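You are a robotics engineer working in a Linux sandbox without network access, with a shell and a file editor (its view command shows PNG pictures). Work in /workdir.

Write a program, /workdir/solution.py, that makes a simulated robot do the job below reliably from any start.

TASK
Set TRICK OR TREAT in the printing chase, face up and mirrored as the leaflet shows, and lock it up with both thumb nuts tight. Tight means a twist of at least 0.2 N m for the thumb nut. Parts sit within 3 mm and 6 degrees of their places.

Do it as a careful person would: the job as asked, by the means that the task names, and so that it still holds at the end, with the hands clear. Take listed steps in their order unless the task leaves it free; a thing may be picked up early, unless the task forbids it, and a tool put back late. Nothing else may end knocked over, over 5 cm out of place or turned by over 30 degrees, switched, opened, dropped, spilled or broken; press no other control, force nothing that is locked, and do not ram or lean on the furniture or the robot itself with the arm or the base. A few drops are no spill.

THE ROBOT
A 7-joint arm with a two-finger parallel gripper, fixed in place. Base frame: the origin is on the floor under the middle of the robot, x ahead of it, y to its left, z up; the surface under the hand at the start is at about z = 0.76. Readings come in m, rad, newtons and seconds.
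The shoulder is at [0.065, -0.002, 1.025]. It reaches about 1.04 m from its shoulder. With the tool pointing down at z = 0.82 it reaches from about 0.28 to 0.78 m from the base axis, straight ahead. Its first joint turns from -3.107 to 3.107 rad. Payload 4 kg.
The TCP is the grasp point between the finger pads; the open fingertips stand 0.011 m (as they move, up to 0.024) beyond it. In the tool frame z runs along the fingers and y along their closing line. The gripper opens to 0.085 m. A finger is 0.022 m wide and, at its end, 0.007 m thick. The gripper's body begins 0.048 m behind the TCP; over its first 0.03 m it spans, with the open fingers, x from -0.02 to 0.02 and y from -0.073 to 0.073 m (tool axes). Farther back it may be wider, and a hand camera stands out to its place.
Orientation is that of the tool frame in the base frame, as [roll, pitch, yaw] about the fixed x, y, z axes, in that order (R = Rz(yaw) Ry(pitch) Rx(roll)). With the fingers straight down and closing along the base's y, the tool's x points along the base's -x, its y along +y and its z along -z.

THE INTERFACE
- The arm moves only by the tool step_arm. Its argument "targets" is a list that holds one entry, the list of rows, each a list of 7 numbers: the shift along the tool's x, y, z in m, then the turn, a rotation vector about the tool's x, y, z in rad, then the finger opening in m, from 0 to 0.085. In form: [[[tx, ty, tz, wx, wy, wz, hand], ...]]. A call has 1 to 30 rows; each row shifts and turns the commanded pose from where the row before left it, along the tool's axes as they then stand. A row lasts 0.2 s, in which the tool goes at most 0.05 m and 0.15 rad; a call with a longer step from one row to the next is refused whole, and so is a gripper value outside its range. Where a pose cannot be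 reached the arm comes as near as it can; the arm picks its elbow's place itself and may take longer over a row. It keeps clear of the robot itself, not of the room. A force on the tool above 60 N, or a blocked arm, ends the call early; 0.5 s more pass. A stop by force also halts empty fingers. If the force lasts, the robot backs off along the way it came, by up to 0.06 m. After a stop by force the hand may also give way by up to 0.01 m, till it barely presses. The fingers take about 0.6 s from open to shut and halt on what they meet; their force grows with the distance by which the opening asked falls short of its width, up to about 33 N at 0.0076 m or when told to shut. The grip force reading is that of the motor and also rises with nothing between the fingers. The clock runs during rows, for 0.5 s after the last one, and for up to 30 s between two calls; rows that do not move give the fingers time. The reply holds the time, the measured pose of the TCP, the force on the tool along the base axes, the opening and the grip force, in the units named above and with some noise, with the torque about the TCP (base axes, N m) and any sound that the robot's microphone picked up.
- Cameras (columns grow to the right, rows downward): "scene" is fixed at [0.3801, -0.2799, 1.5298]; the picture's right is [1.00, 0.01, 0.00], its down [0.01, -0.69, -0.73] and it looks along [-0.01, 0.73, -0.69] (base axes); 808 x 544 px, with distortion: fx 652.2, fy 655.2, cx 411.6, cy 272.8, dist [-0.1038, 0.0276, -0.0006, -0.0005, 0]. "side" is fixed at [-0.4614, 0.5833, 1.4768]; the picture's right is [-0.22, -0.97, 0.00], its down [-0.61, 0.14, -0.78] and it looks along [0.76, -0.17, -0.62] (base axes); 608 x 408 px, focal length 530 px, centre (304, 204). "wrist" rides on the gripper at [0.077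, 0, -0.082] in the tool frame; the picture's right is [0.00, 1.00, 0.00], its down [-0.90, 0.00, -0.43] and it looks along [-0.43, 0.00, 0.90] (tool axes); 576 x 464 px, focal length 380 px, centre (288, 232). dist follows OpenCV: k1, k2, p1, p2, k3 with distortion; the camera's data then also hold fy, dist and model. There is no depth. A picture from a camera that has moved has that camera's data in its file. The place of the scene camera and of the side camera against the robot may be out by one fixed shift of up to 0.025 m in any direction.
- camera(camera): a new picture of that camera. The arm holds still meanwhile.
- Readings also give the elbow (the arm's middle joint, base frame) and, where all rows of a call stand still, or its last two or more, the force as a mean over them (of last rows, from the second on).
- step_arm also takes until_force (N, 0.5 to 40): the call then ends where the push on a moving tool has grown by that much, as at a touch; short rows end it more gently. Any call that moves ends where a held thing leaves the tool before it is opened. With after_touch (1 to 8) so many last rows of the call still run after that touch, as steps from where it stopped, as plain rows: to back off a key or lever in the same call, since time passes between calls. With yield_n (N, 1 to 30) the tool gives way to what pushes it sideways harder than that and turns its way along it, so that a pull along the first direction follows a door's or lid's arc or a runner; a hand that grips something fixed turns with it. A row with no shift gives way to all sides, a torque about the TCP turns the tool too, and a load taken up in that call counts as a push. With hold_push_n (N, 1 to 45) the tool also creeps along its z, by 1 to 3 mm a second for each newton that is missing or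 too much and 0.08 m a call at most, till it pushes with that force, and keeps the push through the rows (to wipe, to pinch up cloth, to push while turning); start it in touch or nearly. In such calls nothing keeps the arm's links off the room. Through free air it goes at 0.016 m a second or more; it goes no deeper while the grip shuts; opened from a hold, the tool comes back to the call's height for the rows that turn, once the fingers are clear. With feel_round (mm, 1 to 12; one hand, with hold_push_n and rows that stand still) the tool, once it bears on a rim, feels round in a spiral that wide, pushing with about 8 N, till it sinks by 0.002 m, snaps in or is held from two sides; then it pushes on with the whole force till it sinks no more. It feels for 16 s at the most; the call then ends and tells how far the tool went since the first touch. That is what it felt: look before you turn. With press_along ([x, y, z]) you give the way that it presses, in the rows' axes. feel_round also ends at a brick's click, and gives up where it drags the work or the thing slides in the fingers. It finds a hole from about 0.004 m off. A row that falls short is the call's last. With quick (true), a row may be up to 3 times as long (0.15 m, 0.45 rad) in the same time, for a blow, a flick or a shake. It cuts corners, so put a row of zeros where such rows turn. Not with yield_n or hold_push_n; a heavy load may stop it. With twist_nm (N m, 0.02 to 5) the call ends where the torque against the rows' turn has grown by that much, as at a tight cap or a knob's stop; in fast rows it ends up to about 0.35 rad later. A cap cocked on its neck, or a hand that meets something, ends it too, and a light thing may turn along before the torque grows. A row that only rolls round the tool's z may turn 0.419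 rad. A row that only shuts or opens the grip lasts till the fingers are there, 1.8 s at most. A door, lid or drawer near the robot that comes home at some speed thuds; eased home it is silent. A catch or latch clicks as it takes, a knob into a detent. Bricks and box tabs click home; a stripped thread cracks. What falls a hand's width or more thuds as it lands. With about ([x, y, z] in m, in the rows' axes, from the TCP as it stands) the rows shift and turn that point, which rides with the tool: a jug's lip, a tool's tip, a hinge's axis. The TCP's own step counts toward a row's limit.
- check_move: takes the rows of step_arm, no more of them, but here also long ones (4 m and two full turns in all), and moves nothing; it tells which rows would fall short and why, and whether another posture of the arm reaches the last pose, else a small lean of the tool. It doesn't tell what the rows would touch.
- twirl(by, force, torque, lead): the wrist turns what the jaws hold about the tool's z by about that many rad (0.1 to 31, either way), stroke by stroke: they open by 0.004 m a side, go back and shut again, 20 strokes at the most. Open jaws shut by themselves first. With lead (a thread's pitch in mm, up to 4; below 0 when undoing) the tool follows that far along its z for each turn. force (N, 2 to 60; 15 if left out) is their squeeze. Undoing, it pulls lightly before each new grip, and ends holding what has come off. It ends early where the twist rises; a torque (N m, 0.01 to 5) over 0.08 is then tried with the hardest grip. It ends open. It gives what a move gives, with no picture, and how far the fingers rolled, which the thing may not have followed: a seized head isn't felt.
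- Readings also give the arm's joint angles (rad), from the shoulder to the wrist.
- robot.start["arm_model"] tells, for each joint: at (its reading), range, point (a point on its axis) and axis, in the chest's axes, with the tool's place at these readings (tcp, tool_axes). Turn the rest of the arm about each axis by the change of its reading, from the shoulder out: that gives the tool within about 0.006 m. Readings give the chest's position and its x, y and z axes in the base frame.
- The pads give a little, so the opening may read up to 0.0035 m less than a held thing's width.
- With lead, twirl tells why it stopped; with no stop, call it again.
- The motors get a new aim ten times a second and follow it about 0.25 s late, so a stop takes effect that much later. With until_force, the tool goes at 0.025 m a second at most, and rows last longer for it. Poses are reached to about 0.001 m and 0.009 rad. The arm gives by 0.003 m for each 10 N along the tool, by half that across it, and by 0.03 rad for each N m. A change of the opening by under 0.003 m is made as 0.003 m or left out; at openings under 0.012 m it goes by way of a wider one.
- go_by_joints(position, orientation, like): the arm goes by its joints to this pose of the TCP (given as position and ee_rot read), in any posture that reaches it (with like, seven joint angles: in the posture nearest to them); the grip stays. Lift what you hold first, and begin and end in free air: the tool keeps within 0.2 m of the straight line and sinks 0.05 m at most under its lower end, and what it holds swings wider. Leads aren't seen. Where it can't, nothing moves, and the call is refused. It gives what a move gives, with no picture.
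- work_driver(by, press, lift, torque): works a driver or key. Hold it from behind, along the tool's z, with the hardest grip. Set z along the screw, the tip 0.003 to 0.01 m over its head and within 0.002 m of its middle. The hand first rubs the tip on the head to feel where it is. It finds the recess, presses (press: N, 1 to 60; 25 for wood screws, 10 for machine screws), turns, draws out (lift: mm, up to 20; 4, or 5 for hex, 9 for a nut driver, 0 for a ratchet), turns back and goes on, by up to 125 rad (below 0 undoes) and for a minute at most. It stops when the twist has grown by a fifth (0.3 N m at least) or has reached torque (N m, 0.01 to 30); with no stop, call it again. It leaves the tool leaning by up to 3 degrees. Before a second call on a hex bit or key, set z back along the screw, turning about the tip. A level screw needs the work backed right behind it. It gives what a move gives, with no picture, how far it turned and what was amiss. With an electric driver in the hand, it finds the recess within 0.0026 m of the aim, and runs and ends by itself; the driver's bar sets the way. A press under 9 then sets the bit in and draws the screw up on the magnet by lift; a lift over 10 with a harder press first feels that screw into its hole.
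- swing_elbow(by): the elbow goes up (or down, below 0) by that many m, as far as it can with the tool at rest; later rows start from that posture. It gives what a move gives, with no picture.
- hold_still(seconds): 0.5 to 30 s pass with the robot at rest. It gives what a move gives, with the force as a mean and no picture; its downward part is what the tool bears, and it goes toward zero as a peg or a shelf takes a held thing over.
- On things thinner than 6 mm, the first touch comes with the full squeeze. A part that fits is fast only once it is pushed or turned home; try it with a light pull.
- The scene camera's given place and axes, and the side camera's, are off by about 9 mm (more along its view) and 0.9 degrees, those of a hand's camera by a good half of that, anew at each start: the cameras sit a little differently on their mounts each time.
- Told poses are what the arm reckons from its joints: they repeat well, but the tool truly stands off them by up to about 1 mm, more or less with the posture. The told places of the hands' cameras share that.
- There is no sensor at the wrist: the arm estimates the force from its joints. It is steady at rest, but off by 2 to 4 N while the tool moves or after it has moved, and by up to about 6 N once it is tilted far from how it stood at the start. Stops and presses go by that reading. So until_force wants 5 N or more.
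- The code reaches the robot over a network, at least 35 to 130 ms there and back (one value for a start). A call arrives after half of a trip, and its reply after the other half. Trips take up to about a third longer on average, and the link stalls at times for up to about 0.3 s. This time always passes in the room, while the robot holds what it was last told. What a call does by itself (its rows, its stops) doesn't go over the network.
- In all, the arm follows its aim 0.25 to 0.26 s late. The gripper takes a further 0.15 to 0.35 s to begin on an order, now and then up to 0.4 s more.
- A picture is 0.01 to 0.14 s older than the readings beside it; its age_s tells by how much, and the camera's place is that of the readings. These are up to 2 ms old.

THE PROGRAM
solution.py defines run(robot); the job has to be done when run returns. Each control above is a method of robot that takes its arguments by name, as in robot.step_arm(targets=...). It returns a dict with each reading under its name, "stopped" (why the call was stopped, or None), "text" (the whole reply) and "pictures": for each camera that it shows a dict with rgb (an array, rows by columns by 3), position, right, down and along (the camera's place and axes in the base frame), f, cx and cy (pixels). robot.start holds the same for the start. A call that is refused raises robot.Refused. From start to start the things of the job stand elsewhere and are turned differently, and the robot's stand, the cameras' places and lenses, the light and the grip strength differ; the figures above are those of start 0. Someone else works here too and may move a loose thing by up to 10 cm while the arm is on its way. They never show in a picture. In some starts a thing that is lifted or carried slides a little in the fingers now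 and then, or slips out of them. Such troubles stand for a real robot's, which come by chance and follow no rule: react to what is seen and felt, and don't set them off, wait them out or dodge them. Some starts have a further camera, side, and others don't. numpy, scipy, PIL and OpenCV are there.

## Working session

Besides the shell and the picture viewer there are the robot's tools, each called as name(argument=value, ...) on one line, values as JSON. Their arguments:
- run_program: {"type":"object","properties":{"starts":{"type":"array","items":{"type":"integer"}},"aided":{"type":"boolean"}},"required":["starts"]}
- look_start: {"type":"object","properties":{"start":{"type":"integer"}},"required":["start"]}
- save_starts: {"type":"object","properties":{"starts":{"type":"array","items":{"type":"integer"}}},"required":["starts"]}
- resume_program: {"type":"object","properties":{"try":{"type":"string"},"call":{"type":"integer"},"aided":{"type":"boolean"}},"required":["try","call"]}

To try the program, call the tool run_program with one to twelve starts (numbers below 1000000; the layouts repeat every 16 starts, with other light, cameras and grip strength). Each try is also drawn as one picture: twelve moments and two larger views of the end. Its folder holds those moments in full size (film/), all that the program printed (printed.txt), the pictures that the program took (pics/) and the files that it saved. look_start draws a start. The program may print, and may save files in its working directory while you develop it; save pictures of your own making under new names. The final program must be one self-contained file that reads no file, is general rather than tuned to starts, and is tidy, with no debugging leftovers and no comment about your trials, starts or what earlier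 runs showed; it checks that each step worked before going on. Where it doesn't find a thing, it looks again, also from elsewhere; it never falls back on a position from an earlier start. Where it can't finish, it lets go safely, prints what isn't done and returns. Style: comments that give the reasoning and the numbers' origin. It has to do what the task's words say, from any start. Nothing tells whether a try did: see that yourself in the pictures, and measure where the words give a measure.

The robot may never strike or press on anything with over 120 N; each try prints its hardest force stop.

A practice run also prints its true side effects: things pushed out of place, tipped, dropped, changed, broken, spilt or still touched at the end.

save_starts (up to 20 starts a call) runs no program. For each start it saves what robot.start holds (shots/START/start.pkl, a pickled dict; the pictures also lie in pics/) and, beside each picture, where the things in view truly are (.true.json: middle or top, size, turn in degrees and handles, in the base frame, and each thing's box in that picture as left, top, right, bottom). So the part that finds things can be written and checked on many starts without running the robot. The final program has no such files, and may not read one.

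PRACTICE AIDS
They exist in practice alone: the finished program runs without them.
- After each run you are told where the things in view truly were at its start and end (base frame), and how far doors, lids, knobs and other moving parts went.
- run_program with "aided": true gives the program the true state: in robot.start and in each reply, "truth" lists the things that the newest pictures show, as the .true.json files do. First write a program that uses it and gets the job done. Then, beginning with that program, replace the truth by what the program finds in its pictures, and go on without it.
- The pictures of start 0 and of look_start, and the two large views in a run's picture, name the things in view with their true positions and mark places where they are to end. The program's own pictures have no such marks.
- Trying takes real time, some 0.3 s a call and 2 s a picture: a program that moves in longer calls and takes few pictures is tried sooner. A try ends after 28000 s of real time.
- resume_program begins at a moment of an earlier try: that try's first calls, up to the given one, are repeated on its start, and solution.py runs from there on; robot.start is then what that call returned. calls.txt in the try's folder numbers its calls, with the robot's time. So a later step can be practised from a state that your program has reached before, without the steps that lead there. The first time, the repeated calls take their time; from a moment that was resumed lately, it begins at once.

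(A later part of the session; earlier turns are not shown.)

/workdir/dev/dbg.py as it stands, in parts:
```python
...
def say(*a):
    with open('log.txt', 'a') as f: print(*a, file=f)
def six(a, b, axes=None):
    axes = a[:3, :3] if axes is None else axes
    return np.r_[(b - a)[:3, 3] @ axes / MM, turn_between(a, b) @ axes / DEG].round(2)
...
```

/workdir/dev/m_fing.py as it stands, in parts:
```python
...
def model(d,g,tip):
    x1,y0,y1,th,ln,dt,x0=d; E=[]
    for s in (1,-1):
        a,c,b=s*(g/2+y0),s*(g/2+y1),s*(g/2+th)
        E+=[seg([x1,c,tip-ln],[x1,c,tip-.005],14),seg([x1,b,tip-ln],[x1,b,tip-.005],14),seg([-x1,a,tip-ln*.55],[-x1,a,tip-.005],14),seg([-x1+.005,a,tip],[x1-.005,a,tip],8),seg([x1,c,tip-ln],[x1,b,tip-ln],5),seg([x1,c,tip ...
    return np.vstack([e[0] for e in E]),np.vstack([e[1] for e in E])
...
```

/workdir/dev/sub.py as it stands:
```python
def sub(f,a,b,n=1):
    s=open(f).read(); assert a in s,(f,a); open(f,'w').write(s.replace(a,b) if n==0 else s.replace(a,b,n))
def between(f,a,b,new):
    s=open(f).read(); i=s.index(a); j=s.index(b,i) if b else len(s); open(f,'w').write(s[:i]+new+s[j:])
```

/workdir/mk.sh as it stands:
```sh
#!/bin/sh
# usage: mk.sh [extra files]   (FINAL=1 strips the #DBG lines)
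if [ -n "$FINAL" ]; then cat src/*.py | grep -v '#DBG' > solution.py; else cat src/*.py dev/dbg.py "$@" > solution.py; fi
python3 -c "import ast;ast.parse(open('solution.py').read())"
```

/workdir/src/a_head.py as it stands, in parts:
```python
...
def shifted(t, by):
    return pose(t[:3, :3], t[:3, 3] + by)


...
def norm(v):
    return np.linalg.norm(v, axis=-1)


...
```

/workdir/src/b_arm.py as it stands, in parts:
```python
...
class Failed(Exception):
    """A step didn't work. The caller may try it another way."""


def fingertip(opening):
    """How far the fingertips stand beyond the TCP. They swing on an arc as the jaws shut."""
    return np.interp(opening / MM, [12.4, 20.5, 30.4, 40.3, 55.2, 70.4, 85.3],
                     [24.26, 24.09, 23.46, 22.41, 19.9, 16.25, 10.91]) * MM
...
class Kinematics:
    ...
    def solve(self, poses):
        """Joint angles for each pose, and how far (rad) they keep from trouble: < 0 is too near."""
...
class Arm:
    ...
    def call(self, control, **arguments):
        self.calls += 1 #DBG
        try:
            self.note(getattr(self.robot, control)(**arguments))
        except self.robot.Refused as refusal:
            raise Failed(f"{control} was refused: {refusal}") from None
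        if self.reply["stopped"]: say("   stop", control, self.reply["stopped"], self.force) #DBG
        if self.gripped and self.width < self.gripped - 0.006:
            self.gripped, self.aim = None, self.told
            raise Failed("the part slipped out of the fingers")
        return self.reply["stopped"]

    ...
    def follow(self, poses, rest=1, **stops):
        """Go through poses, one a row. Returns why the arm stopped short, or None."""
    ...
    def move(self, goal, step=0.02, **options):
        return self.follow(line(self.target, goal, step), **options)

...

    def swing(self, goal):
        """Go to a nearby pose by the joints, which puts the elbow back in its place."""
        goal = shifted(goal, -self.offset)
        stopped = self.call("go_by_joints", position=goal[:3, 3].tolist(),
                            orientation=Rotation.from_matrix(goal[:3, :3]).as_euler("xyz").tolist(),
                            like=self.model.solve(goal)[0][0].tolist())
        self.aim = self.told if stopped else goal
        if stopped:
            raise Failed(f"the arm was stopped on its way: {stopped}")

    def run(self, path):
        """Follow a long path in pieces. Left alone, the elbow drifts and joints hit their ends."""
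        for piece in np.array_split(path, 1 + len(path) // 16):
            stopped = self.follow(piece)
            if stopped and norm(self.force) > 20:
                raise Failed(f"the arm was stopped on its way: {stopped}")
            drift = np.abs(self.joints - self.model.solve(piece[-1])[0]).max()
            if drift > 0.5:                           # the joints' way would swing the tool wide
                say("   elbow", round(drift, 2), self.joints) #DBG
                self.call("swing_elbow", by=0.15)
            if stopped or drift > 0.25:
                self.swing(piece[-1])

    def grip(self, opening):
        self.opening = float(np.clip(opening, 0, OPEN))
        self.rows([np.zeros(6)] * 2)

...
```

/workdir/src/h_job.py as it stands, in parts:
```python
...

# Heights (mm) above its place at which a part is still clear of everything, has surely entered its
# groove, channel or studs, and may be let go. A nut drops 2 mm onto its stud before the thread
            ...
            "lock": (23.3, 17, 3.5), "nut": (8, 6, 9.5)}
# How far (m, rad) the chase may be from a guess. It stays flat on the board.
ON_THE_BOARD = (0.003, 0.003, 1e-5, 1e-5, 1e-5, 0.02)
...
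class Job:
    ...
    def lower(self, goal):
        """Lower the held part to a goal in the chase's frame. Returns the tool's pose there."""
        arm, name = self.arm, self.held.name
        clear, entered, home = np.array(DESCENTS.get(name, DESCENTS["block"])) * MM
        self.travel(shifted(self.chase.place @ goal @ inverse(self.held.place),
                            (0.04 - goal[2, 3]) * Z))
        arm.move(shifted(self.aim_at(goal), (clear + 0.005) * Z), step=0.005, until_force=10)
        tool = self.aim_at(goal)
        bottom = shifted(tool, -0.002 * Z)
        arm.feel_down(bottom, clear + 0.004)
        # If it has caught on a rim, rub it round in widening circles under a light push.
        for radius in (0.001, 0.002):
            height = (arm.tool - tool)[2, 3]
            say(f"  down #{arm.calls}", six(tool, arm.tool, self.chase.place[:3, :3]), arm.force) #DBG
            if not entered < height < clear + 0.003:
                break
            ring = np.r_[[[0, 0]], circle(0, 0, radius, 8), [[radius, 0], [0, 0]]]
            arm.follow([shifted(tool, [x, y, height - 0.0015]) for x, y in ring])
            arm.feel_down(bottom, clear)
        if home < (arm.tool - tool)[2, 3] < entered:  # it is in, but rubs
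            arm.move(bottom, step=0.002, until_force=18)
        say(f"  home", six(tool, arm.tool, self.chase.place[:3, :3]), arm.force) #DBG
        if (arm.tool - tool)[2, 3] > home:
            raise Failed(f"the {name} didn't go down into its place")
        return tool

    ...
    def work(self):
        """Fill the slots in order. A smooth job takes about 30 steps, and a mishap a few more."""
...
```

resume_program(try="027_start51", call=525)

```text
start 51: the program ran to its end; ended at 1160 s after 31 calls; force stops 0; side effects: none; picture: runs/029_start51/film.png
truly, at the start (base frame, m): spacing bar middle [0.622, 0.111, 0.771], turned -179.0 degrees; spacing bar middle [0.533, 0.34, 0.773], turned -52.0 degrees; wood letter block middle [0.117, 0.659, 0.778], turned -58.0 degrees; wood letter block middle [0.211, 0.674, 0.778], turned -153.0 degrees; wood letter block middle [0.331, 0.56, 0.778], turned 142.0 degrees; wood letter block middle [0.543, 0.079, 0.778], turned -22.0 degrees; wood letter block middle [0.096, 0.723, 0.772], turned -80.0 degrees; pumpkin block middle [0.484, 0.101, 0.778], turned -27.0 degrees; wood letter block middle [0.156, 0.417, 0.777], turned -66.0 degrees; wood letter block middle [0.495, 0.417, 0.777], turned 118.0 degrees; bat block middle [0.254, 0.598, 0.778], turned -101.0 degrees; wood letter block middle [0.298, 0.3, 0.778], turned -38.0 degrees; wood letter block middle [0.259, 0.511, 0.778], turned 92.0 degrees; wood letter block middle [0.394, 0.174, 0.772], turned -135.0 degrees; wood letter block middle [0.341, 0.252, 0.778], turned -14.0 degrees; wood letter block middle [0.499, 0.255, 0.778], turned -114.0 degrees
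truly, at the end (base frame, m): spacing bar middle [0.324, 0.386, 0.78], turned 135.0 degrees; spacing bar middle [0.357, 0.419, 0.78], turned 135.0 degrees; wood letter block middle [0.346, 0.463, 0.788], turned -45.0 degrees; wood letter block middle [0.362, 0.448, 0.788], turned -45.0 degrees; wood letter block middle [0.373, 0.436, 0.788], turned 135.0 degrees; wood letter block middle [0.386, 0.423, 0.788], turned -45.0 degrees; wood letter block middle [0.401, 0.408, 0.788], turned -45.0 degrees; pumpkin block middle [0.314, 0.43, 0.788], turned -45.0 degrees; wood letter block middle [0.319, 0.357, 0.788], turned -45.0 degrees; wood letter block middle [0.346, 0.397, 0.788], turned 135.0 degrees; bat block middle [0.365, 0.379, 0.788], turned -45.0 degrees; wood letter block middle [0.335, 0.342, 0.788], turned -45.0 degrees; wood letter block middle [0.293, 0.384, 0.788], turned -45.0 degrees; wood letter block middle [0.306, 0.371, 0.788], turned -45.0 degrees; wood letter block middle [0.331, 0.413, 0.788], turned -45.0 degrees; wood letter block middle [0.279, 0.399, 0.788], turned -45.0 degrees
  1.73 -1.36] [ 1.64  1.11  0.    0.79  0.28  1.69 -1.25] [0.27] [0.1  0.55 0.84] None
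537 go_b [ 1.65  1.11  0.01  0.79  0.27  1.69 -1.25] [ 1.64  1.11  0.    0.79  0.28  1.69 -1.25] [0.27] [0.1  0.55 0.84] None
538 step [ 0.89  1.14 -0.37  1.02 -0.42  1.4  -1.  ] [ 1.03  1.11  0.    1.03 -0.72  1.5  -0.85] [0.47] [0.16 0.57 0.84] None
539 go_b [ 1.02  1.11 -0.03  1.02 -0.7   1.49 -0.86] [ 1.03  1.11  0.    1.03 -0.72  1.5  -0.85] [0.47] [0.16 0.57 0.84] None
541 step [ 1.04  1.12 -0.03  1.06 -0.71  1.45 -0.84] [ 1.05  1.11  0.    1.06 -0.73  1.45 -0.83] [0.51] [0.14 0.57 0.82] None
542 step [ 1.07  1.13 -0.04  1.11 -0.72  1.38 -0.83] [ 1.09  1.12  0.    1.11 -0.76  1.39 -0.81] [0.57] [0.12 0.57 0.8 ] None
543 step [ 1.07  1.13 -0.04  1.11 -0.72  1.38 -0.83] [ 1.09  1.12  0.    1.11 -0.76  1.39 -0.81] [0.57] [0.12 0.57 0.8 ] None
544 step [ 1.07  1.13 -0.04  1.11 -0.72  1.38 -0.83] [ 1.09  1.12  0.    1.11 -0.76  1.39 -0.81] [0.57] [0.12 0.57 0.8 ] None
545 step [ 1.06  1.11 -0.04  1.1  -0.72  1.4  -0.84] [ 1.08  1.11  0.    1.1  -0.75  1.42 -0.83] [0.55] [0.13 0.57 0.82] None
546 step [ 1.04  1.08 -0.04  1.06 -0.7   1.47 -0.88] [ 1.06  1.07  0.    1.06 -0.73  1.48 -0.86] [0.48] [0.14 0.57 0.85] None
547 step [ 0.87  0.99 -0.28  1.38 -0.69  1.1   0.16] [ 1.02  0.96  0.    1.38 -0.9   1.22  0.29] [0.74] [0.13 0.56 0.84] None
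548 go_b [ 1.    0.96 -0.04  1.38 -0.88  1.2   0.28] [ 1.02  0.96  0.    1.38 -0.9   1.22  0.29] [0.74] [0.13 0.56 0.84] None
549 step [ 0.87  0.89 -0.27  1.64 -0.9   0.83  1.27] [ 1.03  0.86  0.    1.65 -1.09  0.97  1.39] [0.67] [0.13 0.56 0.83] None
550 go_b [ 1.    0.87 -0.04  1.65 -1.06  0.95  1.37] [ 1.03  0.86  0.    1.65 -1.09  0.97  1.39] [0.67] [0.13 0.56 0.83] None
551 step [ 0.95  0.79 -0.22  1.82 -1.11  0.6   2.23] [ 1.1   0.77  0.    1.83 -1.26  0.73  2.32] [0.43] [0.12 0.55 0.83] None
553 step [ 0.92  0.88 -0.28  1.83 -1.17  0.54  2.35] [ 1.1   0.85  0.    1.83 -1.35  0.71  2.45] [0.41] [0.12 0.55 0.79] stopped in row 15: the force on the tool changed by as much as was asked; the commanded pose now lies on the row's line, as far along as the tool got
554 step [ 0.92  0.87 -0.28  1.83 -1.17  0.54  2.34] [ 1.1   0.85  0.    1.83 -1.34  0.71  2.44] [0.41] [0.12 0.55 0.79] None
555 step [ 0.92  0.87 -0.28  1.83 -1.17  0.54  2.34] [ 1.1   0.85  0.    1.83 -1.34  0.71  2.44] [0.41] [0.12 0.55 0.79] None
556 step [ 0.87  0.78 -0.24  1.85 -1.09  0.63  2.28] [ 1.03  0.75  0.    1.86 -1.22  0.76  2.36] [0.46] [0.14 0.53 0.83] None
```

```bash
cd /workdir && cat > /tmp/e.py <<'EOF'
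exec(open('dev/sub.py').read())
B='src/b_arm.py'
sub(B,'''    """A step didn't work. The caller may try it another way."""
''','''    """A step didn't work. The caller may try it another way."""


class Refused(Failed):
    """The robot wouldn't begin on a move."""
''')
sub(B,'''raise Failed(f"{control} was refused''','''raise Refused(f"{control} was refused''')
between(B,'    def swing(self','    def grip(self','''    def swing(self, goal):
        """Go to a nearby pose by the joints, which puts the elbow back in its place."""
        aim = shifted(goal, -self.offset)
        try:
            stopped = self.call("go_by_joints", position=aim[:3, 3].tolist(),
                                orientation=Rotation.from_matrix(aim[:3, :3]).as_euler("xyz").tolist(),
                                like=self.model.solve(aim)[0][0].tolist())
            self.aim = self.told if stopped else aim
        except Refused:                               # raising the elbow does nearly as well
            say("   elbow", self.joints, self.model.solve(aim), six(aim, self.told, np.eye(3))) #DBG
            stopped = self.call("swing_elbow", by=0.15) or self.move(goal)
            say("   elbow", self.joints, stopped) #DBG
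        if stopped:
            raise Failed(f"the arm was stopped on its way: {stopped}")

    def run(self, path):
        """Follow a long path in pieces. Left alone, the elbow sags and joints hit their ends."""
        for piece in np.array_split(path, 1 + len(path) // 16):
            stopped = self.follow(piece)
            if stopped and norm(self.force) > 20:
                raise Failed(f"the arm was stopped on its way: {stopped}")
            if stopped or np.abs(self.joints - self.model.solve(piece[-1])[0]).max() > 0.25:
                self.swing(piece[-1])

''')
sub(B,'''        try:
            stopped = self.call("go_by_joints", position=aim[:3, 3].tolist(),
                                orientation=Rotation.from_matrix(aim[:3, :3]).as_euler("xyz").tolist(),
''','''        angles = Rotation.from_matrix(aim[:3, :3]).as_euler("xyz").tolist()
        try:
            stopped = self.call("go_by_joints", position=aim[:3, 3].tolist(), orientation=angles,
''')
EOF
python3 /tmp/e.py && ./mk.sh; grep -B14 -A6 "FAILED the I" runs/027_start53/log.txt | grep -v "^   stop" | cut -c1-150; echo; grep -B14 -A3 "FAILED the T d" runs/027_start57/log.txt | grep -v "^   stop"| cut -c1-150; echo; grep -B16 -A3 "FAILED the lock" runs/027_start54/log.txt | grep -v "^   stop"| cut -c1-150
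```

```text
pick I lean 23 last True tilt 17 t=274 #153 seen I 0.83 [ -1.13  -0.33   0.01 -70.63   1.14 165.53]
  width 30.0 of 30.0 [-0.13 -0.2   0.18 -0.05 -0.24  0.06] [-1.5  0.2  0.7]
  in hand 0.88 [-0.64 -0.16 -0.02  0.07  0.04 -0.19] or 0.88 [-0.64 -0.16 -0.02  0.07  0.04 -0.19]
  chase 0.61 [-1.44  0.02  0.01  0.    0.    0.08]
  part [ 1.42  1.02 40.12  0.08 -0.07  0.23] room -0.7
  in hand 0.84 [-0.03 -0.   -0.03  0.02  0.03 -0.05] or 0.84 [-0.03 -0.   -0.03  0.02  0.03 -0.05]
  chase 0.65 [-0.07 -0.09  0.   -0.   -0.   -0.01]
  part [ 0.71  0.08 17.16  0.08 -0.1  -0.17] room -0.6
  down #165 [ 0.39  0.51  1.36  0.05 -0.15 -0.06] [-1.2 -1.9  2.1]
  home [ 0.39  0.51  1.36  0.05 -0.15 -0.06] [-1.2 -1.9  2.1]
  slid [ 3.59  0.61  1.36  0.11 -0.49 -0.19] [-2.5 -7.5  5.5]
  chase 0.66 [ 0.42  0.07 -0.   -0.   -0.   -0.09]
  set I E 0.56 [ 3.07  0.7   0.04 -0.01  0.   -1.56]
FAILED the I doesn't sit right #171 t=302
close: [('I', 0.73, 0, array([55., 47., 11.]))] 4 #190 t=342
pick I lean 0 last False tilt 6 t=356 #195 seen I 0.87 [ 0.39  0.2  -0.09  0.06  0.03 -0.87]
  width 30.0 of 30.0 [-0.19 -0.08 -0.01  0.13  0.08 -0.22] [-1.8 -0.2  1.1]
   elbow 0.52 [-0.02  0.81 -0.52  1.42  0.45  1.08  0.18]
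  in hand 0.89 [-0.67 -0.03  0.01 -0.05 -0.03 -0.05] or 0.89 [-0.67 -0.03  0.01 -0.05 -0.03 -0.05]

   elbow 0.54 [ 1.07  0.7   0.54  1.57 -0.41  0.98 -0.34]
pick T lean 0 last True tilt 0 t=571 #309 seen T 0.84 [-0.03  0.22 -0.13  0.03  0.02 -0.41]
  width 30.0 of 30.0 [ 0.05  0.32 -0.07 -0.02 -0.22  0.02] [-1.5  0.3  2.7]
  in hand 0.57 [ 1.67 -0.04  0.03  0.03 -0.03 -0.04] or 0.57 [ 1.67 -0.04  0.03  0.03 -0.03 -0.04]
  chase 0.69 [0.05 0.08 0.   0.   0.   0.05]
  part [-1.33  0.02 40.12 -0.12 -0.3   0.02] room 2.3
  in hand 0.61 [ 0.59  0.    0.01  0.01  0.05 -0.06] or 0.61 [ 0.59  0.    0.01  0.01  0.05 -0.06]
  chase 0.72 [-0.2   0.22  0.   -0.    0.    0.  ]
  part [-0.81  0.29 17.29  0.08  0.07  0.07] room 2.3
  down #327 [0.11 0.45 2.28 0.01 0.05 0.02] [-2.  -1.5  7.6]
  home [0.11 0.45 2.28 0.01 0.05 0.02] [-2.  -1.5  7.6]
  slid [ 0.44  0.59  2.59  0.01 -0.07 -0.03] [-0.3 -2.1  5. ]
  chase 0.71 [-0.07 -0.08  0.   -0.   -0.   -0.05]
  set T T 0.83 [ 2.56  0.29 -0.01  0.   -0.   -0.52]
FAILED the T doesn't sit right #333 t=611
close: [('T', 0.83, 0, array([92., 47., 11.]))] 4 #352 t=653
pick T lean 0 last False tilt 0 t=658 #355 seen T 0.85 [ 0.27  0.23 -0.01 -0.   -0.02  0.32]
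  width 30.0 of 30.0 [-0.85  0.18  0.61  0.13 -0.13 -0.31] [-0.8  0.4  2.1]

  set T T 0.88 [ 0.46  0.36 -0.03 -0.01  0.01 -0.34]
stock: missing [] [('nut', 0.78, 0), ('nut', 0.82, 0), ('lock', 0.74, 0)]
pick lock lean 0 last True tilt 0 t=1126 #620 seen lock 0.75 [-0.73 -0.01 -0.15 -0.11 -0.02 -0.12]
  width 24.0 of 24.0 [ 0.25  0.14 -0.4   0.03 -0.07 -0.05] [ 1.2 -0.4  0.2]
  in hand 0.54 [ 1.25 -0.64  0.06  0.31 -0.08 -0.01] or 0.54 [ 1.25 -0.64  0.06  0.31 -0.08 -0.01]
  chase 0.79 [ 0.23 -0.01 -0.    0.    0.    0.05]
  part [-1.75 -1.22 39.28 -0.27 -0.11 -0.18] room 5.2
  in hand 0.56 [ 0.03 -0.13  0.03  0.06 -0.07  0.03] or 0.56 [ 0.03 -0.13  0.03  0.06 -0.07  0.03]
  chase 0.78 [0.15 0.05 0.   0.   0.   0.04]
  part [ 0.08 -0.53 27.87 -0.31 -0.19 -0.27] room 5.2
  down #634 [ 0.3   0.56 21.76 -0.45 -0.12 -0.16] [ 0.  -0.4  0.5]
  down #636 [-0.56  0.24 12.76 -0.16  0.17 -0.04] [ 0.  -0.7  0.1]
  home [-0.63  0.17 12.67 -0.28  0.17 -0.04] [ 0.7 -1.4  0.7]
FAILED the lock didn't go down into its place #637 t=1160
  in hand 0.48 [ 0.79 -0.3   0.01  0.13  0.06 -0.22] or 0.64 [-1.34  0.62  4.6  -0.29 -0.94 -0.28]
  SLID
  down [-0.06  0.88 -0.26  0.07 -0.29  0.17] [ 1.6 -0.5  2.1]
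```

```bash
cd /workdir && cat > /tmp/e.py <<'EOF'
exec(open('dev/sub.py').read())
H='src/h_job.py'
between(H,'# Heights (mm) above its place','# How far (m, rad) the chase','''# Heights (mm) above its place at which a part is still clear of everything, is past every rim that
# it could catch on, and may be let go. A nut drops 2 mm onto its stud before the thread takes it,
# 6 mm above its seat. Heights read by touch are true to about 2 mm.
DESCENTS = {"bar": (3, 1.5, 3), "block": (12.5, 9, 3.5), "lock": (23.3, 8, 3.5), "nut": (8, 6, 9.5)}
''')
sub(H,'''rub it round in widening circles under a light push.
        for radius in (0.001, 0.002):''','''rub it round in small circles under a light push.
        for radius in (0.001, 0.002, 0.001):''')
EOF
python3 /tmp/e.py && FINAL=1 ./mk.sh && awk 'length>100' solution.py; ./mk.sh; rm -rf runs/00* runs/01*
```

```text
(no output)
```

run_program(starts=[60,61,62,63,1014,2025,3044,4051,5063,6074,7086,8089])

```text
start 60: the program ran to its end; ended at 1957 s after 839 calls; force stops 0; side effects: none; picture: runs/030_start60/film.png
truly, at the start (base frame, m): spacing bar middle [0.467, -0.056, 0.773], turned -63.0 degrees; spacing bar middle [0.597, -0.121, 0.773], turned 48.0 degrees; wood letter block middle [0.652, 0.263, 0.775], turned 74.0 degrees; wood letter block middle [0.452, 0.399, 0.778], turned -131.0 degrees; wood letter block middle [0.478, 0.339, 0.778], turned -93.0 degrees; wood letter block middle [0.584, 0.041, 0.778], turned 75.0 degrees; wood letter block middle [0.51, 0.294, 0.778], turned 22.0 degrees; pumpkin block middle [0.45, 0.068, 0.778], turned -167.0 degrees; wood letter block middle [0.405, 0.502, 0.777], turned -76.0 degrees; wood letter block middle [0.628,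 -0.244, 0.772], turned -90.0 degrees; bat block middle [0.656, 0.391, 0.775], turned -83.0 degrees; wood letter block middle [0.626, 0.501, 0.778], turned -100.0 degrees; wood letter block middle [0.541, 0.41, 0.778], turned -155.0 degrees; wood letter block middle [0.412, -0.151, 0.778], turned -142.0 degrees; wood letter block middle [0.553, 0.586, 0.772], turned 93.0 degrees; wood letter block middle [0.663, -0.042, 0.77], turned 167.0 degrees
truly, at the end (base frame, m): spacing bar middle [0.548, 0.194, 0.78], turned 90.0 degrees; spacing bar middle [0.502, 0.194, 0.78], turned -90.0 degrees; wood letter block middle [0.572, 0.232, 0.788], turned -90.0 degrees; wood letter block middle [0.572, 0.211, 0.788], turned -90.0 degrees; wood letter block middle [0.572, 0.194, 0.788], turned 90.0 degrees; wood letter block middle [0.525, 0.208, 0.788], turned -90.0 degrees; wood letter block middle [0.572, 0.155, 0.788], turned -90.0 degrees; pumpkin block middle [0.525, 0.232, 0.788], turned -90.0 degrees; wood letter block middle [0.478, 0.176, 0.788], turned -90.0 degrees; wood letter block middle [0.525, 0.186, 0.788], turned -90.0 degrees; bat block middle [0.525, 0.16, 0.788], turned -90.0 degrees; wood letter block middle [0.478, 0.234, 0.788], turned -90.0 degrees; wood letter block middle [0.478, 0.214, 0.788], turned -90.0 degrees; wood letter block middle [0.478, 0.195, 0.788], turned -90.0 degrees; wood letter block middle [0.572, 0.176, 0.788], turned -90.0 degrees; wood letter block middle [0.478, 0.155, 0.788], turned -89.0 degrees
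Trying again: the T isn't lying as it was.
Trying again: the part slipped out of the fingers.
Trying again: the nut has slid too far in the fingers.
The forme is set and locked up.

start 61: the program ran to its end; ended at 1658 s after 700 calls; force stops 0; side effects: none; picture: runs/030_start61/film.png
truly, at the start (base frame, m): spacing bar middle [0.588, 0.146, 0.772], turned 122.0 degrees; spacing bar middle [0.685, 0.271, 0.773], turned -9.0 degrees; wood letter block middle [0.261, 0.555, 0.778], turned 95.0 degrees; wood letter block middle [0.466, 0.494, 0.778], turned 72.0 degrees; wood letter block middle [0.309, 0.663, 0.778], turned 37.0 degrees; wood letter block middle [0.515, 0.45, 0.778], turned -43.0 degrees; wood letter block middle [0.455, 0.558, 0.77], turned 49.0 degrees; pumpkin block middle [0.482, 0.348, 0.778], turned -3.0 degrees; wood letter block middle [0.148, 0.587, 0.778], turned -12.0 degrees; wood letter block middle [0.441, 0.276, 0.778], turned 27.0 degrees; bat block middle [0.309, 0.6, 0.778], turned -45.0 degrees; wood letter block middle [0.156, 0.831, 0.772], turned -176.0 degrees; wood letter block middle [0.212, 0.446, 0.778], turned -120.0 degrees; wood letter block middle [0.581, 0.415, 0.772], turned -108.0 degrees; wood letter block middle [0.073, 0.602, 0.778], turned 8.0 degrees; wood letter block middle [0.412, 0.571, 0.776], turned 143.0 degrees
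truly, at the end (base frame, m): spacing bar middle [0.357, 0.49, 0.78], turned -45.0 degrees; spacing bar middle [0.324, 0.457, 0.78], turned 135.0 degrees; wood letter block middle [0.347, 0.533, 0.788], turned -45.0 degrees; wood letter block middle [0.362, 0.518, 0.788], turned -45.0 degrees; wood letter block middle [0.373, 0.506, 0.788], turned 135.0 degrees; wood letter block middle [0.33, 0.484, 0.788], turned -45.0 degrees; wood letter block middle [0.334, 0.412, 0.788], turned -46.0 degrees; pumpkin block middle [0.314, 0.5, 0.788], turned -45.0 degrees; wood letter block middle [0.386, 0.494, 0.788], turned -45.0 degrees; wood letter block middle [0.346, 0.468, 0.788], turned -45.0 degrees; bat block middle [0.364, 0.449, 0.788], turned -46.0 degrees; wood letter block middle [0.401, 0.479, 0.788], turned -45.0 degrees; wood letter block middle [0.293, 0.455, 0.788], turned -45.0 degrees; wood letter block middle [0.306, 0.441, 0.788], turned -46.0 degrees; wood letter block middle [0.319, 0.428, 0.788], turned -46.0 degrees; wood letter block middle [0.279, 0.469, 0.788], turned -45.0 degrees
Trying again: the part slipped out of the fingers.
The forme is set and locked up.

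start 62: the program ran to its end; ended at 1621 s after 850 calls; force stops 0; side effects: none; picture: runs/030_start62/film.png
truly, at the start (base frame, m): spacing bar middle [0.628, 0.204, 0.772], turned 17.0 degrees; spacing bar middle [0.425, 0.301, 0.773], turned -40.0 degrees; wood letter block middle [0.37, 0.366, 0.778], turned 66.0 degrees; wood letter block middle [0.12, 0.75, 0.778], turned -77.0 degrees; wood letter block middle [0.404, 0.658, 0.775], turned -49.0 degrees; wood letter block middle [0.533, 0.375, 0.778], turned 10.0 degrees; wood letter block middle [0.224, 0.844, 0.774], turned -154.0 degrees; pumpkin block middle [0.621, 0.357, 0.778], turned -70.0 degrees; wood letter block middle [0.171, 0.665, 0.778], turned -96.0 degrees; wood letter block middle [0.686, 0.349, 0.778], turned -20.0 degrees; bat block middle [0.246, 0.539, 0.778], turned 156.0 degrees; wood letter block middle [0.286, 0.735, 0.778], turned -5.0 degrees; wood letter block middle [0.562, 0.512, 0.773], turned -146.0 degrees; wood letter block middle [0.713, 0.268, 0.772], turned 75.0 degrees; wood letter block middle [0.109, 0.648, 0.778], turned 67.0 degrees; wood letter block middle [0.438, 0.405, 0.778], turned 151.0 degrees
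truly, at the end (base frame, m): spacing bar middle [0.359, 0.493, 0.78], turned -45.0 degrees; spacing bar middle [0.392, 0.526, 0.78], turned 135.0 degrees; wood letter block middle [0.381, 0.569, 0.788], turned -45.0 degrees; wood letter block middle [0.397, 0.554, 0.788], turned -45.0 degrees; wood letter block middle [0.408, 0.542, 0.788], turned -45.0 degrees; wood letter block middle [0.421, 0.53, 0.788], turned -45.0 degrees; wood letter block middle [0.224, 0.844, 0.774], turned -154.0 degrees; pumpkin block middle [0.349, 0.536, 0.788], turned -45.0 degrees; wood letter block middle [0.365, 0.519, 0.788], turned -45.0 degrees; wood letter block middle [0.381, 0.503, 0.788], turned 135.0 degrees; bat block middle [0.4, 0.484, 0.788], turned -44.0 degrees; wood letter block middle [0.314, 0.504, 0.788], turned -45.0 degrees; wood letter block middle [0.493, 0.354, 0.781], turned 90.0 degrees; wood letter block middle [0.713, 0.268, 0.772], turned 75.0 degrees; wood letter block middle [0.108, 0.648, 0.778], turned 67.0 degrees; wood letter block middle [0.436, 0.515, 0.788], turned -45.0 degrees
Trying again: the A isn't lying as it was.
Trying again: the A isn't lying as it was.
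Trying again: the A isn't lying as it was.
Trying again: there is no room to take the A.
Trying again: the A isn't lying as it was.
Trying again: the A isn't lying as it was.
Trying again: there is no room to take the A.
Trying again: the A isn't lying as it was.
Not finished: the A isn't lying as it was. Still to do: A, E, R, T, lock, nut, nut.

start 63: the program ran to its end; ended at 1631 s after 681 calls; force stops 0; side effects: none; picture: runs/030_start63/film.png
truly, at the start (base frame, m): spacing bar middle [0.72, 0.187, 0.773], turned 119.0 degrees; spacing bar middle [0.686, 0.298, 0.773], turned 36.0 degrees; wood letter block middle [0.388, 0.597, 0.776], turned 112.0 degrees; wood letter block middle [0.331, 0.564, 0.778], turned -53.0 degrees; wood letter block middle [0.45, 0.237, 0.778], turned -38.0 degrees; wood letter block middle [0.567, 0.404, 0.778], turned 94.0 degrees; wood letter block middle [0.532, 0.457, 0.775], turned -30.0 degrees; pumpkin block middle [0.438, 0.55, 0.776], turned 63.0 degrees; wood letter block middle [0.251, 0.7, 0.778], turned 117.0 degrees; wood letter block middle [0.744, 0.242, 0.776], turned 3.0 degrees; bat block middle [0.306, 0.603, 0.778], turned -122.0 degrees; wood letter block middle [0.266, 0.448, 0.778], turned -15.0 degrees; wood letter block middle [0.189, 0.517, 0.778], turned 43.0 degrees; wood letter block middle [0.54, 0.328, 0.778], turned 179.0 degrees; wood letter block middle [0.474, 0.512, 0.776], turned -53.0 degrees; wood letter block middle [0.304, 0.338, 0.776], turned 128.0 degrees
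truly, at the end (base frame, m): spacing bar middle [0.427, 0.419, 0.78], turned -45.0 degrees; spacing bar middle [0.394, 0.386, 0.78], turned 135.0 degrees; wood letter block middle [0.417, 0.462, 0.788], turned -45.0 degrees; wood letter block middle [0.432, 0.447, 0.788], turned -46.0 degrees; wood letter block middle [0.443, 0.435, 0.788], turned -46.0 degrees; wood letter block middle [0.456, 0.422, 0.788], turned -46.0 degrees; wood letter block middle [0.404, 0.341, 0.788], turned -45.0 degrees; pumpkin block middle [0.384, 0.429, 0.788], turned -45.0 degrees; wood letter block middle [0.4, 0.412, 0.788], turned -45.0 degrees; wood letter block middle [0.416, 0.396, 0.788], turned -45.0 degrees; bat block middle [0.435, 0.378, 0.788], turned -45.0 degrees; wood letter block middle [0.471, 0.407, 0.788], turned -46.0 degrees; wood letter block middle [0.363, 0.383, 0.788], turned -45.0 degrees; wood letter block middle [0.376, 0.37, 0.788], turned -45.0 degrees; wood letter block middle [0.39, 0.357, 0.788], turned -45.0 degrees; wood letter block middle [0.349, 0.398, 0.788], turned -45.0 degrees
The forme is set and locked up.

start 1014: the program ran to its end; ended at 1746 s after 753 calls; force stops 0; side effects: none; picture: runs/030_start1014/film.png
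truly, at the start (base frame, m): spacing bar middle [0.498, 0.201, 0.773], turned 48.0 degrees; spacing bar middle [0.591, 0.41, 0.772], turned 34.0 degrees; wood letter block middle [0.178, 0.646, 0.778], turned 176.0 degrees; wood letter block middle [0.15, 0.567, 0.778], turned -149.0 degrees; wood letter block middle [0.296, 0.632, 0.778], turned -40.0 degrees; wood letter block middle [0.476, 0.252, 0.778], turned -46.0 degrees; wood letter block middle [0.01, 0.666, 0.778], turned -170.0 degrees; pumpkin block middle [0.367, 0.303, 0.778], turned 165.0 degrees; wood letter block middle [0.23, 0.588, 0.778], turned 49.0 degrees; wood letter block middle [0.216, 0.429, 0.777], turned 99.0 degrees; bat block middle [0.412, 0.578, 0.776], turned 23.0 degrees; wood letter block middle [0.036, 0.779, 0.77], turned -51.0 degrees; wood letter block middle [0.22, 0.696, 0.778], turned -32.0 degrees; wood letter block middle [0.655, 0.33, 0.776], turned -95.0 degrees; wood letter block middle [0.131, 0.661, 0.778], turned -52.0 degrees; wood letter block middle [0.467, 0.401, 0.778], turned 122.0 degrees
truly, at the end (base frame, m): spacing bar middle [0.321, 0.526, 0.78], turned -45.0 degrees; spacing bar middle [0.288, 0.493, 0.78], turned -45.0 degrees; wood letter block middle [0.311, 0.569, 0.788], turned -45.0 degrees; wood letter block middle [0.326, 0.554, 0.788], turned -45.0 degrees; wood letter block middle [0.337, 0.542, 0.788], turned 135.0 degrees; wood letter block middle [0.284, 0.464, 0.788], turned -45.0 degrees; wood letter block middle [0.365, 0.515, 0.788], turned -45.0 degrees; pumpkin block middle [0.278, 0.536, 0.788], turned -45.0 degrees; wood letter block middle [0.295, 0.519, 0.788], turned -45.0 degrees; wood letter block middle [0.311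, 0.504, 0.788], turned -45.0 degrees; bat block middle [0.329, 0.485, 0.788], turned -45.0 degrees; wood letter block middle [0.299, 0.448, 0.788], turned -45.0 degrees; wood letter block middle [0.257, 0.49, 0.788], turned -45.0 degrees; wood letter block middle [0.271, 0.477, 0.788], turned -45.0 degrees; wood letter block middle [0.35, 0.53, 0.788], turned -45.0 degrees; wood letter block middle [0.243, 0.505, 0.788], turned -45.0 degrees
Trying again: the fingers shut to 20 mm, not 30.
Trying again: the T isn't lying as it was.
The forme is set and locked up.

start 2025: the program ran to its end; ended at 1846 s after 784 calls; force stops 0; side effects: none; picture: runs/030_start2025/film.png
truly, at the start (base frame, m): spacing bar middle [0.655, 0.248, 0.773], turned -155.0 degrees; spacing bar middle [0.642, 0.362, 0.772], turned -161.0 degrees; wood letter block middle [0.044, 0.68, 0.778], turned 133.0 degrees; wood letter block middle [0.392, 0.617, 0.769], turned -156.0 degrees; wood letter block middle [0.147, 0.611, 0.778], turned -140.0 degrees; wood letter block middle [0.477, 0.319, 0.778], turned 94.0 degrees; wood letter block middle [0.187, 0.722, 0.778], turned -177.0 degrees; pumpkin block middle [0.554, 0.219, 0.778], turned -160.0 degrees; wood letter block middle [0.258, 0.73, 0.776], turned 153.0 degrees; wood letter block middle [0.539, 0.459, 0.775], turned -169.0 degrees; bat block middle [0.162, 0.829, 0.772], turned 76.0 degrees; wood letter block middle [0.239, 0.413, 0.778], turned 107.0 degrees; wood letter block middle [0.476, 0.487, 0.778], turned -139.0 degrees; wood letter block middle [0.575, 0.115, 0.772], turned 63.0 degrees; wood letter block middle [0.169, 0.547, 0.778], turned -150.0 degrees; wood letter block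 middle [0.482, 0.207, 0.778], turned 62.0 degrees
truly, at the end (base frame, m): spacing bar middle [0.356, 0.49, 0.78], turned 135.0 degrees; spacing bar middle [0.323, 0.457, 0.78], turned -45.0 degrees; wood letter block middle [0.346, 0.533, 0.788], turned -45.0 degrees; wood letter block middle [0.361, 0.518, 0.788], turned -45.0 degrees; wood letter block middle [0.372, 0.506, 0.788], turned 135.0 degrees; wood letter block middle [0.33, 0.483, 0.788], turned -45.0 degrees; wood letter block middle [0.334, 0.413, 0.788], turned -45.0 degrees; pumpkin block middle [0.313, 0.5, 0.788], turned -45.0 degrees; wood letter block middle [0.319, 0.427, 0.788], turned -45.0 degrees; wood letter block middle [0.345, 0.467, 0.788], turned -45.0 degrees; bat block middle [0.364, 0.449, 0.788], turned -45.0 degrees; wood letter block middle [0.278, 0.469, 0.788], turned -45.0 degrees; wood letter block middle [0.292, 0.454, 0.788], turned -45.0 degrees; wood letter block middle [0.305, 0.441, 0.788], turned -45.0 degrees; wood letter block middle [0.385, 0.494, 0.788], turned -45.0 degrees; wood letter block middle [0.4, 0.479, 0.788], turned -45.0 degrees
The forme is set and locked up.

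start 3044: the program ran to its end; ended at 2232 s after 1000 calls; force stops 0; side effects: none; picture: runs/030_start3044/film.png
truly, at the start (base frame, m): spacing bar middle [0.689, -0.063, 0.773], turned -180.0 degrees; spacing bar middle [0.806, 0.048, 0.773], turned 101.0 degrees; wood letter block middle [0.261, 0.388, 0.778], turned 137.0 degrees; wood letter block middle [0.532, 0.321, 0.778], turned -67.0 degrees; wood letter block middle [0.34, 0.557, 0.772], turned 105.0 degrees; wood letter block middle [0.906, 0.007, 0.776], turned 141.0 degrees; wood letter block middle [0.367, 0.274, 0.778], turned 67.0 degrees; pumpkin block middle [0.689, 0.056, 0.778], turned 73.0 degrees; wood letter block middle [0.482, 0.418, 0.778], turned -140.0 degrees; wood letter block middle [0.761, -0.033, 0.778], turned 9.0 degrees; bat block middle [0.687, 0.224, 0.777], turned -114.0 degrees; wood letter block middle [0.394, 0.487, 0.778], turned -157.0 degrees; wood letter block middle [0.601, 0.313, 0.776], turned -28.0 degrees; wood letter block middle [0.823, -0.102, 0.775], turned 23.0 degrees; wood letter block middle [0.219, 0.413, 0.772], turned -33.0 degrees; wood letter block middle [0.482, 0.271, 0.778], turned 170.0 degrees
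truly, at the end (base frame, m): spacing bar middle [0.569, 0.207, 0.78], turned -45.0 degrees; spacing bar middle [0.536, 0.174, 0.78], turned -45.0 degrees; wood letter block middle [0.559, 0.25, 0.788], turned -45.0 degrees; wood letter block middle [0.574, 0.235, 0.788], turned -45.0 degrees; wood letter block middle [0.586, 0.223, 0.788], turned 135.0 degrees; wood letter block middle [0.532, 0.145, 0.788], turned -45.0 degrees; wood letter block middle [0.613, 0.196, 0.788], turned -45.0 degrees; pumpkin block middle [0.526, 0.217, 0.788], turned -45.0 degrees; wood letter block middle [0.543, 0.2, 0.788], turned -45.0 degrees; wood letter block middle [0.559, 0.184, 0.788], turned -45.0 degrees; bat block middle [0.577, 0.166, 0.788], turned -45.0 degrees; wood letter block middle [0.547, 0.129, 0.788], turned -45.0 degrees; wood letter block middle [0.506, 0.171, 0.788], turned -45.0 degrees; wood letter block middle [0.519, 0.158, 0.788], turned -45.0 degrees; wood letter block middle [0.598, 0.211, 0.788], turned -45.0 degrees; wood letter block middle [0.491, 0.185, 0.788], turned -45.0 degrees
Trying again: the part slipped out of the fingers.
Trying again: the part slipped out of the fingers.
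Trying again: the part slipped out of the fingers.
Trying again: the part slipped out of the fingers.
The forme is set and locked up.

start 4051: the program ran to its end; ended at 1530 s after 636 calls; force stops 0; side effects: none; picture: runs/030_start4051/film.png
truly, at the start (base frame, m): spacing bar middle [0.622, 0.111, 0.771], turned -179.0 degrees; spacing bar middle [0.533, 0.34, 0.773], turned -52.0 degrees; wood letter block middle [0.117, 0.659, 0.778], turned -58.0 degrees; wood letter block middle [0.211, 0.674, 0.778], turned -153.0 degrees; wood letter block middle [0.331, 0.56, 0.778], turned 142.0 degrees; wood letter block middle [0.543, 0.079, 0.778], turned -22.0 degrees; wood letter block middle [0.096, 0.723, 0.772], turned -80.0 degrees; pumpkin block middle [0.484, 0.101, 0.778], turned -27.0 degrees; wood letter block middle [0.156, 0.417, 0.777], turned -66.0 degrees; wood letter block middle [0.495, 0.417, 0.777], turned 118.0 degrees; bat block middle [0.254, 0.598, 0.778], turned -101.0 degrees; wood letter block middle [0.298, 0.3, 0.778], turned -38.0 degrees; wood letter block middle [0.259, 0.511, 0.778], turned 92.0 degrees; wood letter block middle [0.394, 0.174, 0.772], turned -135.0 degrees; wood letter block middle [0.341, 0.252, 0.778], turned -14.0 degrees; wood letter block middle [0.499, 0.255, 0.778], turned -114.0 degrees
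truly, at the end (base frame, m): spacing bar middle [0.324, 0.386, 0.78], turned -45.0 degrees; spacing bar middle [0.357, 0.42, 0.78], turned 135.0 degrees; wood letter block middle [0.346, 0.463, 0.788], turned -45.0 degrees; wood letter block middle [0.361, 0.448, 0.788], turned -45.0 degrees; wood letter block middle [0.373, 0.436, 0.788], turned 135.0 degrees; wood letter block middle [0.386, 0.423, 0.788], turned -45.0 degrees; wood letter block middle [0.278, 0.399, 0.788], turned -45.0 degrees; pumpkin block middle [0.313, 0.43, 0.788], turned -45.0 degrees; wood letter block middle [0.32, 0.358, 0.788], turned -45.0 degrees; wood letter block middle [0.346, 0.397, 0.788], turned -45.0 degrees; bat block middle [0.364, 0.379, 0.788], turned -45.0 degrees; wood letter block middle [0.335, 0.343, 0.788], turned -45.0 degrees; wood letter block middle [0.293, 0.384, 0.788], turned -45.0 degrees; wood letter block middle [0.306, 0.371, 0.788], turned -45.0 degrees; wood letter block middle [0.33, 0.413, 0.788], turned -45.0 degrees; wood letter block middle [0.401, 0.409, 0.788], turned -45.0 degrees
The forme is set and locked up.

start 5063: the program ran to its end; ended at 1844 s after 797 calls; force stops 0; side effects: none; picture: runs/030_start5063/film.png
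truly, at the start (base frame, m): spacing bar middle [0.722, 0.2, 0.767], turned -45.0 degrees; spacing bar middle [0.521, 0.062, 0.773], turned 140.0 degrees; wood letter block middle [0.234, 0.443, 0.772], turned -68.0 degrees; wood letter block middle [0.26, 0.345, 0.778], turned -172.0 degrees; wood letter block middle [0.341, 0.529, 0.772], turned -93.0 degrees; wood letter block middle [0.694, -0.096, 0.778], turned -157.0 degrees; wood letter block middle [0.38, 0.272, 0.778], turned -145.0 degrees; pumpkin block middle [0.665, 0.256, 0.775], turned -2.0 degrees; wood letter block middle [0.434, 0.464, 0.778], turned -169.0 degrees; wood letter block middle [0.767, -0.074, 0.778], turned 143.0 degrees; bat block middle [0.458, 0.116, 0.777], turned -59.0 degrees; wood letter block middle [0.348, 0.342, 0.778], turned 161.0 degrees; wood letter block middle [0.412, 0.397, 0.778], turned 28.0 degrees; wood letter block middle [0.689, 0.067, 0.778], turned 136.0 degrees; wood letter block middle [0.402, 0.198, 0.778], turned 111.0 degrees; wood letter block middle [0.803, 0.125, 0.772], turned -135.0 degrees
truly, at the end (base frame, m): spacing bar middle [0.536, 0.176, 0.78], turned -45.0 degrees; spacing bar middle [0.569, 0.209, 0.78], turned -45.0 degrees; wood letter block middle [0.558, 0.252, 0.788], turned -45.0 degrees; wood letter block middle [0.574, 0.237, 0.788], turned -45.0 degrees; wood letter block middle [0.585, 0.225, 0.788], turned 135.0 degrees; wood letter block middle [0.532, 0.146, 0.788], turned -45.0 degrees; wood letter block middle [0.491, 0.187, 0.788], turned -45.0 degrees; pumpkin block middle [0.526, 0.219, 0.788], turned -45.0 degrees; wood letter block middle [0.598, 0.213, 0.788], turned -45.0 degrees; wood letter block middle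 [0.558, 0.186, 0.788], turned 135.0 degrees; bat block middle [0.577, 0.168, 0.788], turned -45.0 degrees; wood letter block middle [0.547, 0.131, 0.788], turned -45.0 degrees; wood letter block middle [0.506, 0.173, 0.788], turned -45.0 degrees; wood letter block middle [0.518, 0.159, 0.788], turned -45.0 degrees; wood letter block middle [0.542, 0.202, 0.788], turned -45.0 degrees; wood letter block middle [0.613, 0.198, 0.788], turned -45.0 degrees
Trying again: the fingers shut to 20 mm, not 30.
The forme is set and locked up.

start 6074: the program ran to its end; ended at 1894 s after 842 calls; force stops 0; side effects: none; picture: runs/030_start6074/film.png
truly, at the start (base frame, m): spacing bar middle [0.391, 0.311, 0.773], turned 28.0 degrees; spacing bar middle [0.532, 0.352, 0.773], turned -58.0 degrees; wood letter block middle [0.265, 0.376, 0.776], turned 125.0 degrees; wood letter block middle [0.203, 0.566, 0.778], turned 11.0 degrees; wood letter block middle [0.215, 0.677, 0.778], turned 113.0 degrees; wood letter block middle [0.635, 0.367, 0.772], turned -170.0 degrees; wood letter block middle [0.424, 0.593, 0.77], turned -134.0 degrees; pumpkin block middle [0.595, 0.214, 0.772], turned 42.0 degrees; wood letter block middle [0.042, 0.804, 0.772], turned -10.0 degrees; wood letter block middle [0.496, 0.436, 0.778], turned -68.0 degrees; bat block middle [0.229, 0.756, 0.776], turned -84.0 degrees; wood letter block middle [0.187, 0.467, 0.778], turned 113.0 degrees; wood letter block middle [0.098, 0.648, 0.778], turned -104.0 degrees; wood letter block middle [0.505, 0.312, 0.778], turned -110.0 degrees; wood letter block middle [0.043, 0.634, 0.778], turned 126.0 degrees; wood letter block middle [0.456, 0.212, 0.778], turned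 56.0 degrees
truly, at the end (base frame, m): spacing bar middle [0.288, 0.492, 0.78], turned -45.0 degrees; spacing bar middle [0.321, 0.525, 0.78], turned 135.0 degrees; wood letter block middle [0.311, 0.569, 0.788], turned -45.0 degrees; wood letter block middle [0.326, 0.554, 0.788], turned -45.0 degrees; wood letter block middle [0.337, 0.542, 0.788], turned -45.0 degrees; wood letter block middle [0.35, 0.529, 0.788], turned -45.0 degrees; wood letter block middle [0.299, 0.448, 0.788], turned -45.0 degrees; pumpkin block middle [0.278, 0.535, 0.788], turned -45.0 degrees; wood letter block middle [0.284, 0.463, 0.788], turned -45.0 degrees; wood letter block middle [0.31, 0.503, 0.788], turned 135.0 degrees; bat block middle [0.329, 0.484, 0.788], turned -45.0 degrees; wood letter block middle [0.365, 0.514, 0.788], turned -45.0 degrees; wood letter block middle [0.258, 0.49, 0.788], turned -45.0 degrees; wood letter block middle [0.271, 0.476, 0.788], turned -45.0 degrees; wood letter block middle [0.294, 0.519, 0.788], turned -45.0 degrees; wood letter block middle [0.243, 0.504, 0.788], turned -45.0 degrees
Trying again: the I didn't go down into its place.
Trying again: the C has left its place.
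The forme is set and locked up.

start 7086: the program ran to its end; ended at 1922 s after 824 calls; force stops 0; side effects: none; picture: runs/030_start7086/film.png
truly, at the start (base frame, m): spacing bar middle [0.628, 0.204, 0.772], turned 17.0 degrees; spacing bar middle [0.425, 0.301, 0.773], turned -40.0 degrees; wood letter block middle [0.37, 0.366, 0.778], turned 66.0 degrees; wood letter block middle [0.12, 0.75, 0.778], turned -77.0 degrees; wood letter block middle [0.404, 0.658, 0.775], turned -49.0 degrees; wood letter block middle [0.533, 0.375, 0.778], turned 10.0 degrees; wood letter block middle [0.224, 0.844, 0.774], turned -154.0 degrees; pumpkin block middle [0.621, 0.357, 0.778], turned -70.0 degrees; wood letter block middle [0.171, 0.665, 0.778], turned -96.0 degrees; wood letter block middle [0.686, 0.349, 0.778], turned -20.0 degrees; bat block middle [0.246, 0.539, 0.778], turned 156.0 degrees; wood letter block middle [0.286, 0.735, 0.778], turned -5.0 degrees; wood letter block middle [0.562, 0.512, 0.773], turned -146.0 degrees; wood letter block middle [0.713, 0.268, 0.772], turned 75.0 degrees; wood letter block middle [0.109, 0.648, 0.778], turned 67.0 degrees; wood letter block middle [0.438, 0.405, 0.778], turned 151.0 degrees
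truly, at the end (base frame, m): spacing bar middle [0.359, 0.492, 0.78], turned -45.0 degrees; spacing bar middle [0.392, 0.525, 0.78], turned 135.0 degrees; wood letter block middle [0.381, 0.569, 0.788], turned -45.0 degrees; wood letter block middle [0.396, 0.553, 0.788], turned -45.0 degrees; wood letter block middle [0.408, 0.542, 0.788], turned 135.0 degrees; wood letter block middle [0.421, 0.529, 0.788], turned -45.0 degrees; wood letter block middle [0.37, 0.448, 0.788], turned -45.0 degrees; pumpkin block middle [0.348, 0.535, 0.788], turned -45.0 degrees; wood letter block middle [0.355, 0.463, 0.788], turned -45.0 degrees; wood letter block middle [0.381, 0.503, 0.788], turned 135.0 degrees; bat block middle [0.4, 0.484, 0.788], turned -45.0 degrees; wood letter block middle [0.314, 0.504, 0.788], turned -45.0 degrees; wood letter block middle [0.329, 0.49, 0.788], turned -45.0 degrees; wood letter block middle [0.342, 0.477, 0.788], turned -45.0 degrees; wood letter block middle [0.365, 0.519, 0.788], turned -45.0 degrees; wood letter block middle [0.435, 0.514, 0.788], turned -45.0 degrees
Trying again: the T isn't lying as it was.
The forme is set and locked up.

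start 8089: the program ran to its end; ended at 1955 s after 844 calls; force stops 0; side effects: none; picture: runs/030_start8089/film.png
truly, at the start (base frame, m): spacing bar middle [0.655, 0.248, 0.773], turned -155.0 degrees; spacing bar middle [0.642, 0.362, 0.772], turned -161.0 degrees; wood letter block middle [0.044, 0.68, 0.778], turned 133.0 degrees; wood letter block middle [0.392, 0.617, 0.769], turned -156.0 degrees; wood letter block middle [0.147, 0.611, 0.778], turned -140.0 degrees; wood letter block middle [0.477, 0.319, 0.778], turned 94.0 degrees; wood letter block middle [0.187, 0.722, 0.778], turned -177.0 degrees; pumpkin block middle [0.554, 0.219, 0.778], turned -160.0 degrees; wood letter block middle [0.258, 0.73, 0.776], turned 153.0 degrees; wood letter block middle [0.539, 0.459, 0.775], turned -169.0 degrees; bat block middle [0.162, 0.829, 0.772], turned 76.0 degrees; wood letter block middle [0.239, 0.413, 0.778], turned 107.0 degrees; wood letter block middle [0.476, 0.487, 0.778], turned -139.0 degrees; wood letter block middle [0.575, 0.115, 0.772], turned 63.0 degrees; wood letter block middle [0.169, 0.547, 0.778], turned -150.0 degrees; wood letter block middle [0.482, 0.207, 0.778], turned 62.0 degrees
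truly, at the end (base frame, m): spacing bar middle [0.358, 0.488, 0.78], turned 135.0 degrees; spacing bar middle [0.324, 0.455, 0.78], turned -45.0 degrees; wood letter block middle [0.347, 0.532, 0.788], turned -45.0 degrees; wood letter block middle [0.362, 0.516, 0.788], turned -45.0 degrees; wood letter block middle [0.374, 0.505, 0.788], turned 135.0 degrees; wood letter block middle [0.331, 0.482, 0.788], turned -45.0 degrees; wood letter block middle [0.335, 0.411, 0.788], turned -45.0 degrees; pumpkin block middle [0.315, 0.498, 0.788], turned -45.0 degrees; wood letter block middle [0.32, 0.426, 0.788], turned -45.0 degrees; wood letter block middle [0.347, 0.466, 0.788], turned -45.0 degrees; bat block middle [0.365, 0.447, 0.788], turned -45.0 degrees; wood letter block middle [0.279, 0.467, 0.788], turned -45.0 degrees; wood letter block middle [0.294, 0.453, 0.788], turned -45.0 degrees; wood letter block middle [0.307, 0.44, 0.788], turned -45.0 degrees; wood letter block middle [0.387, 0.492, 0.788], turned -45.0 degrees; wood letter block middle [0.402, 0.477, 0.788], turned -45.0 degrees
Trying again: the part slipped out of the fingers.
Trying again: the part slipped out of the fingers.
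The forme is set and locked up.
```

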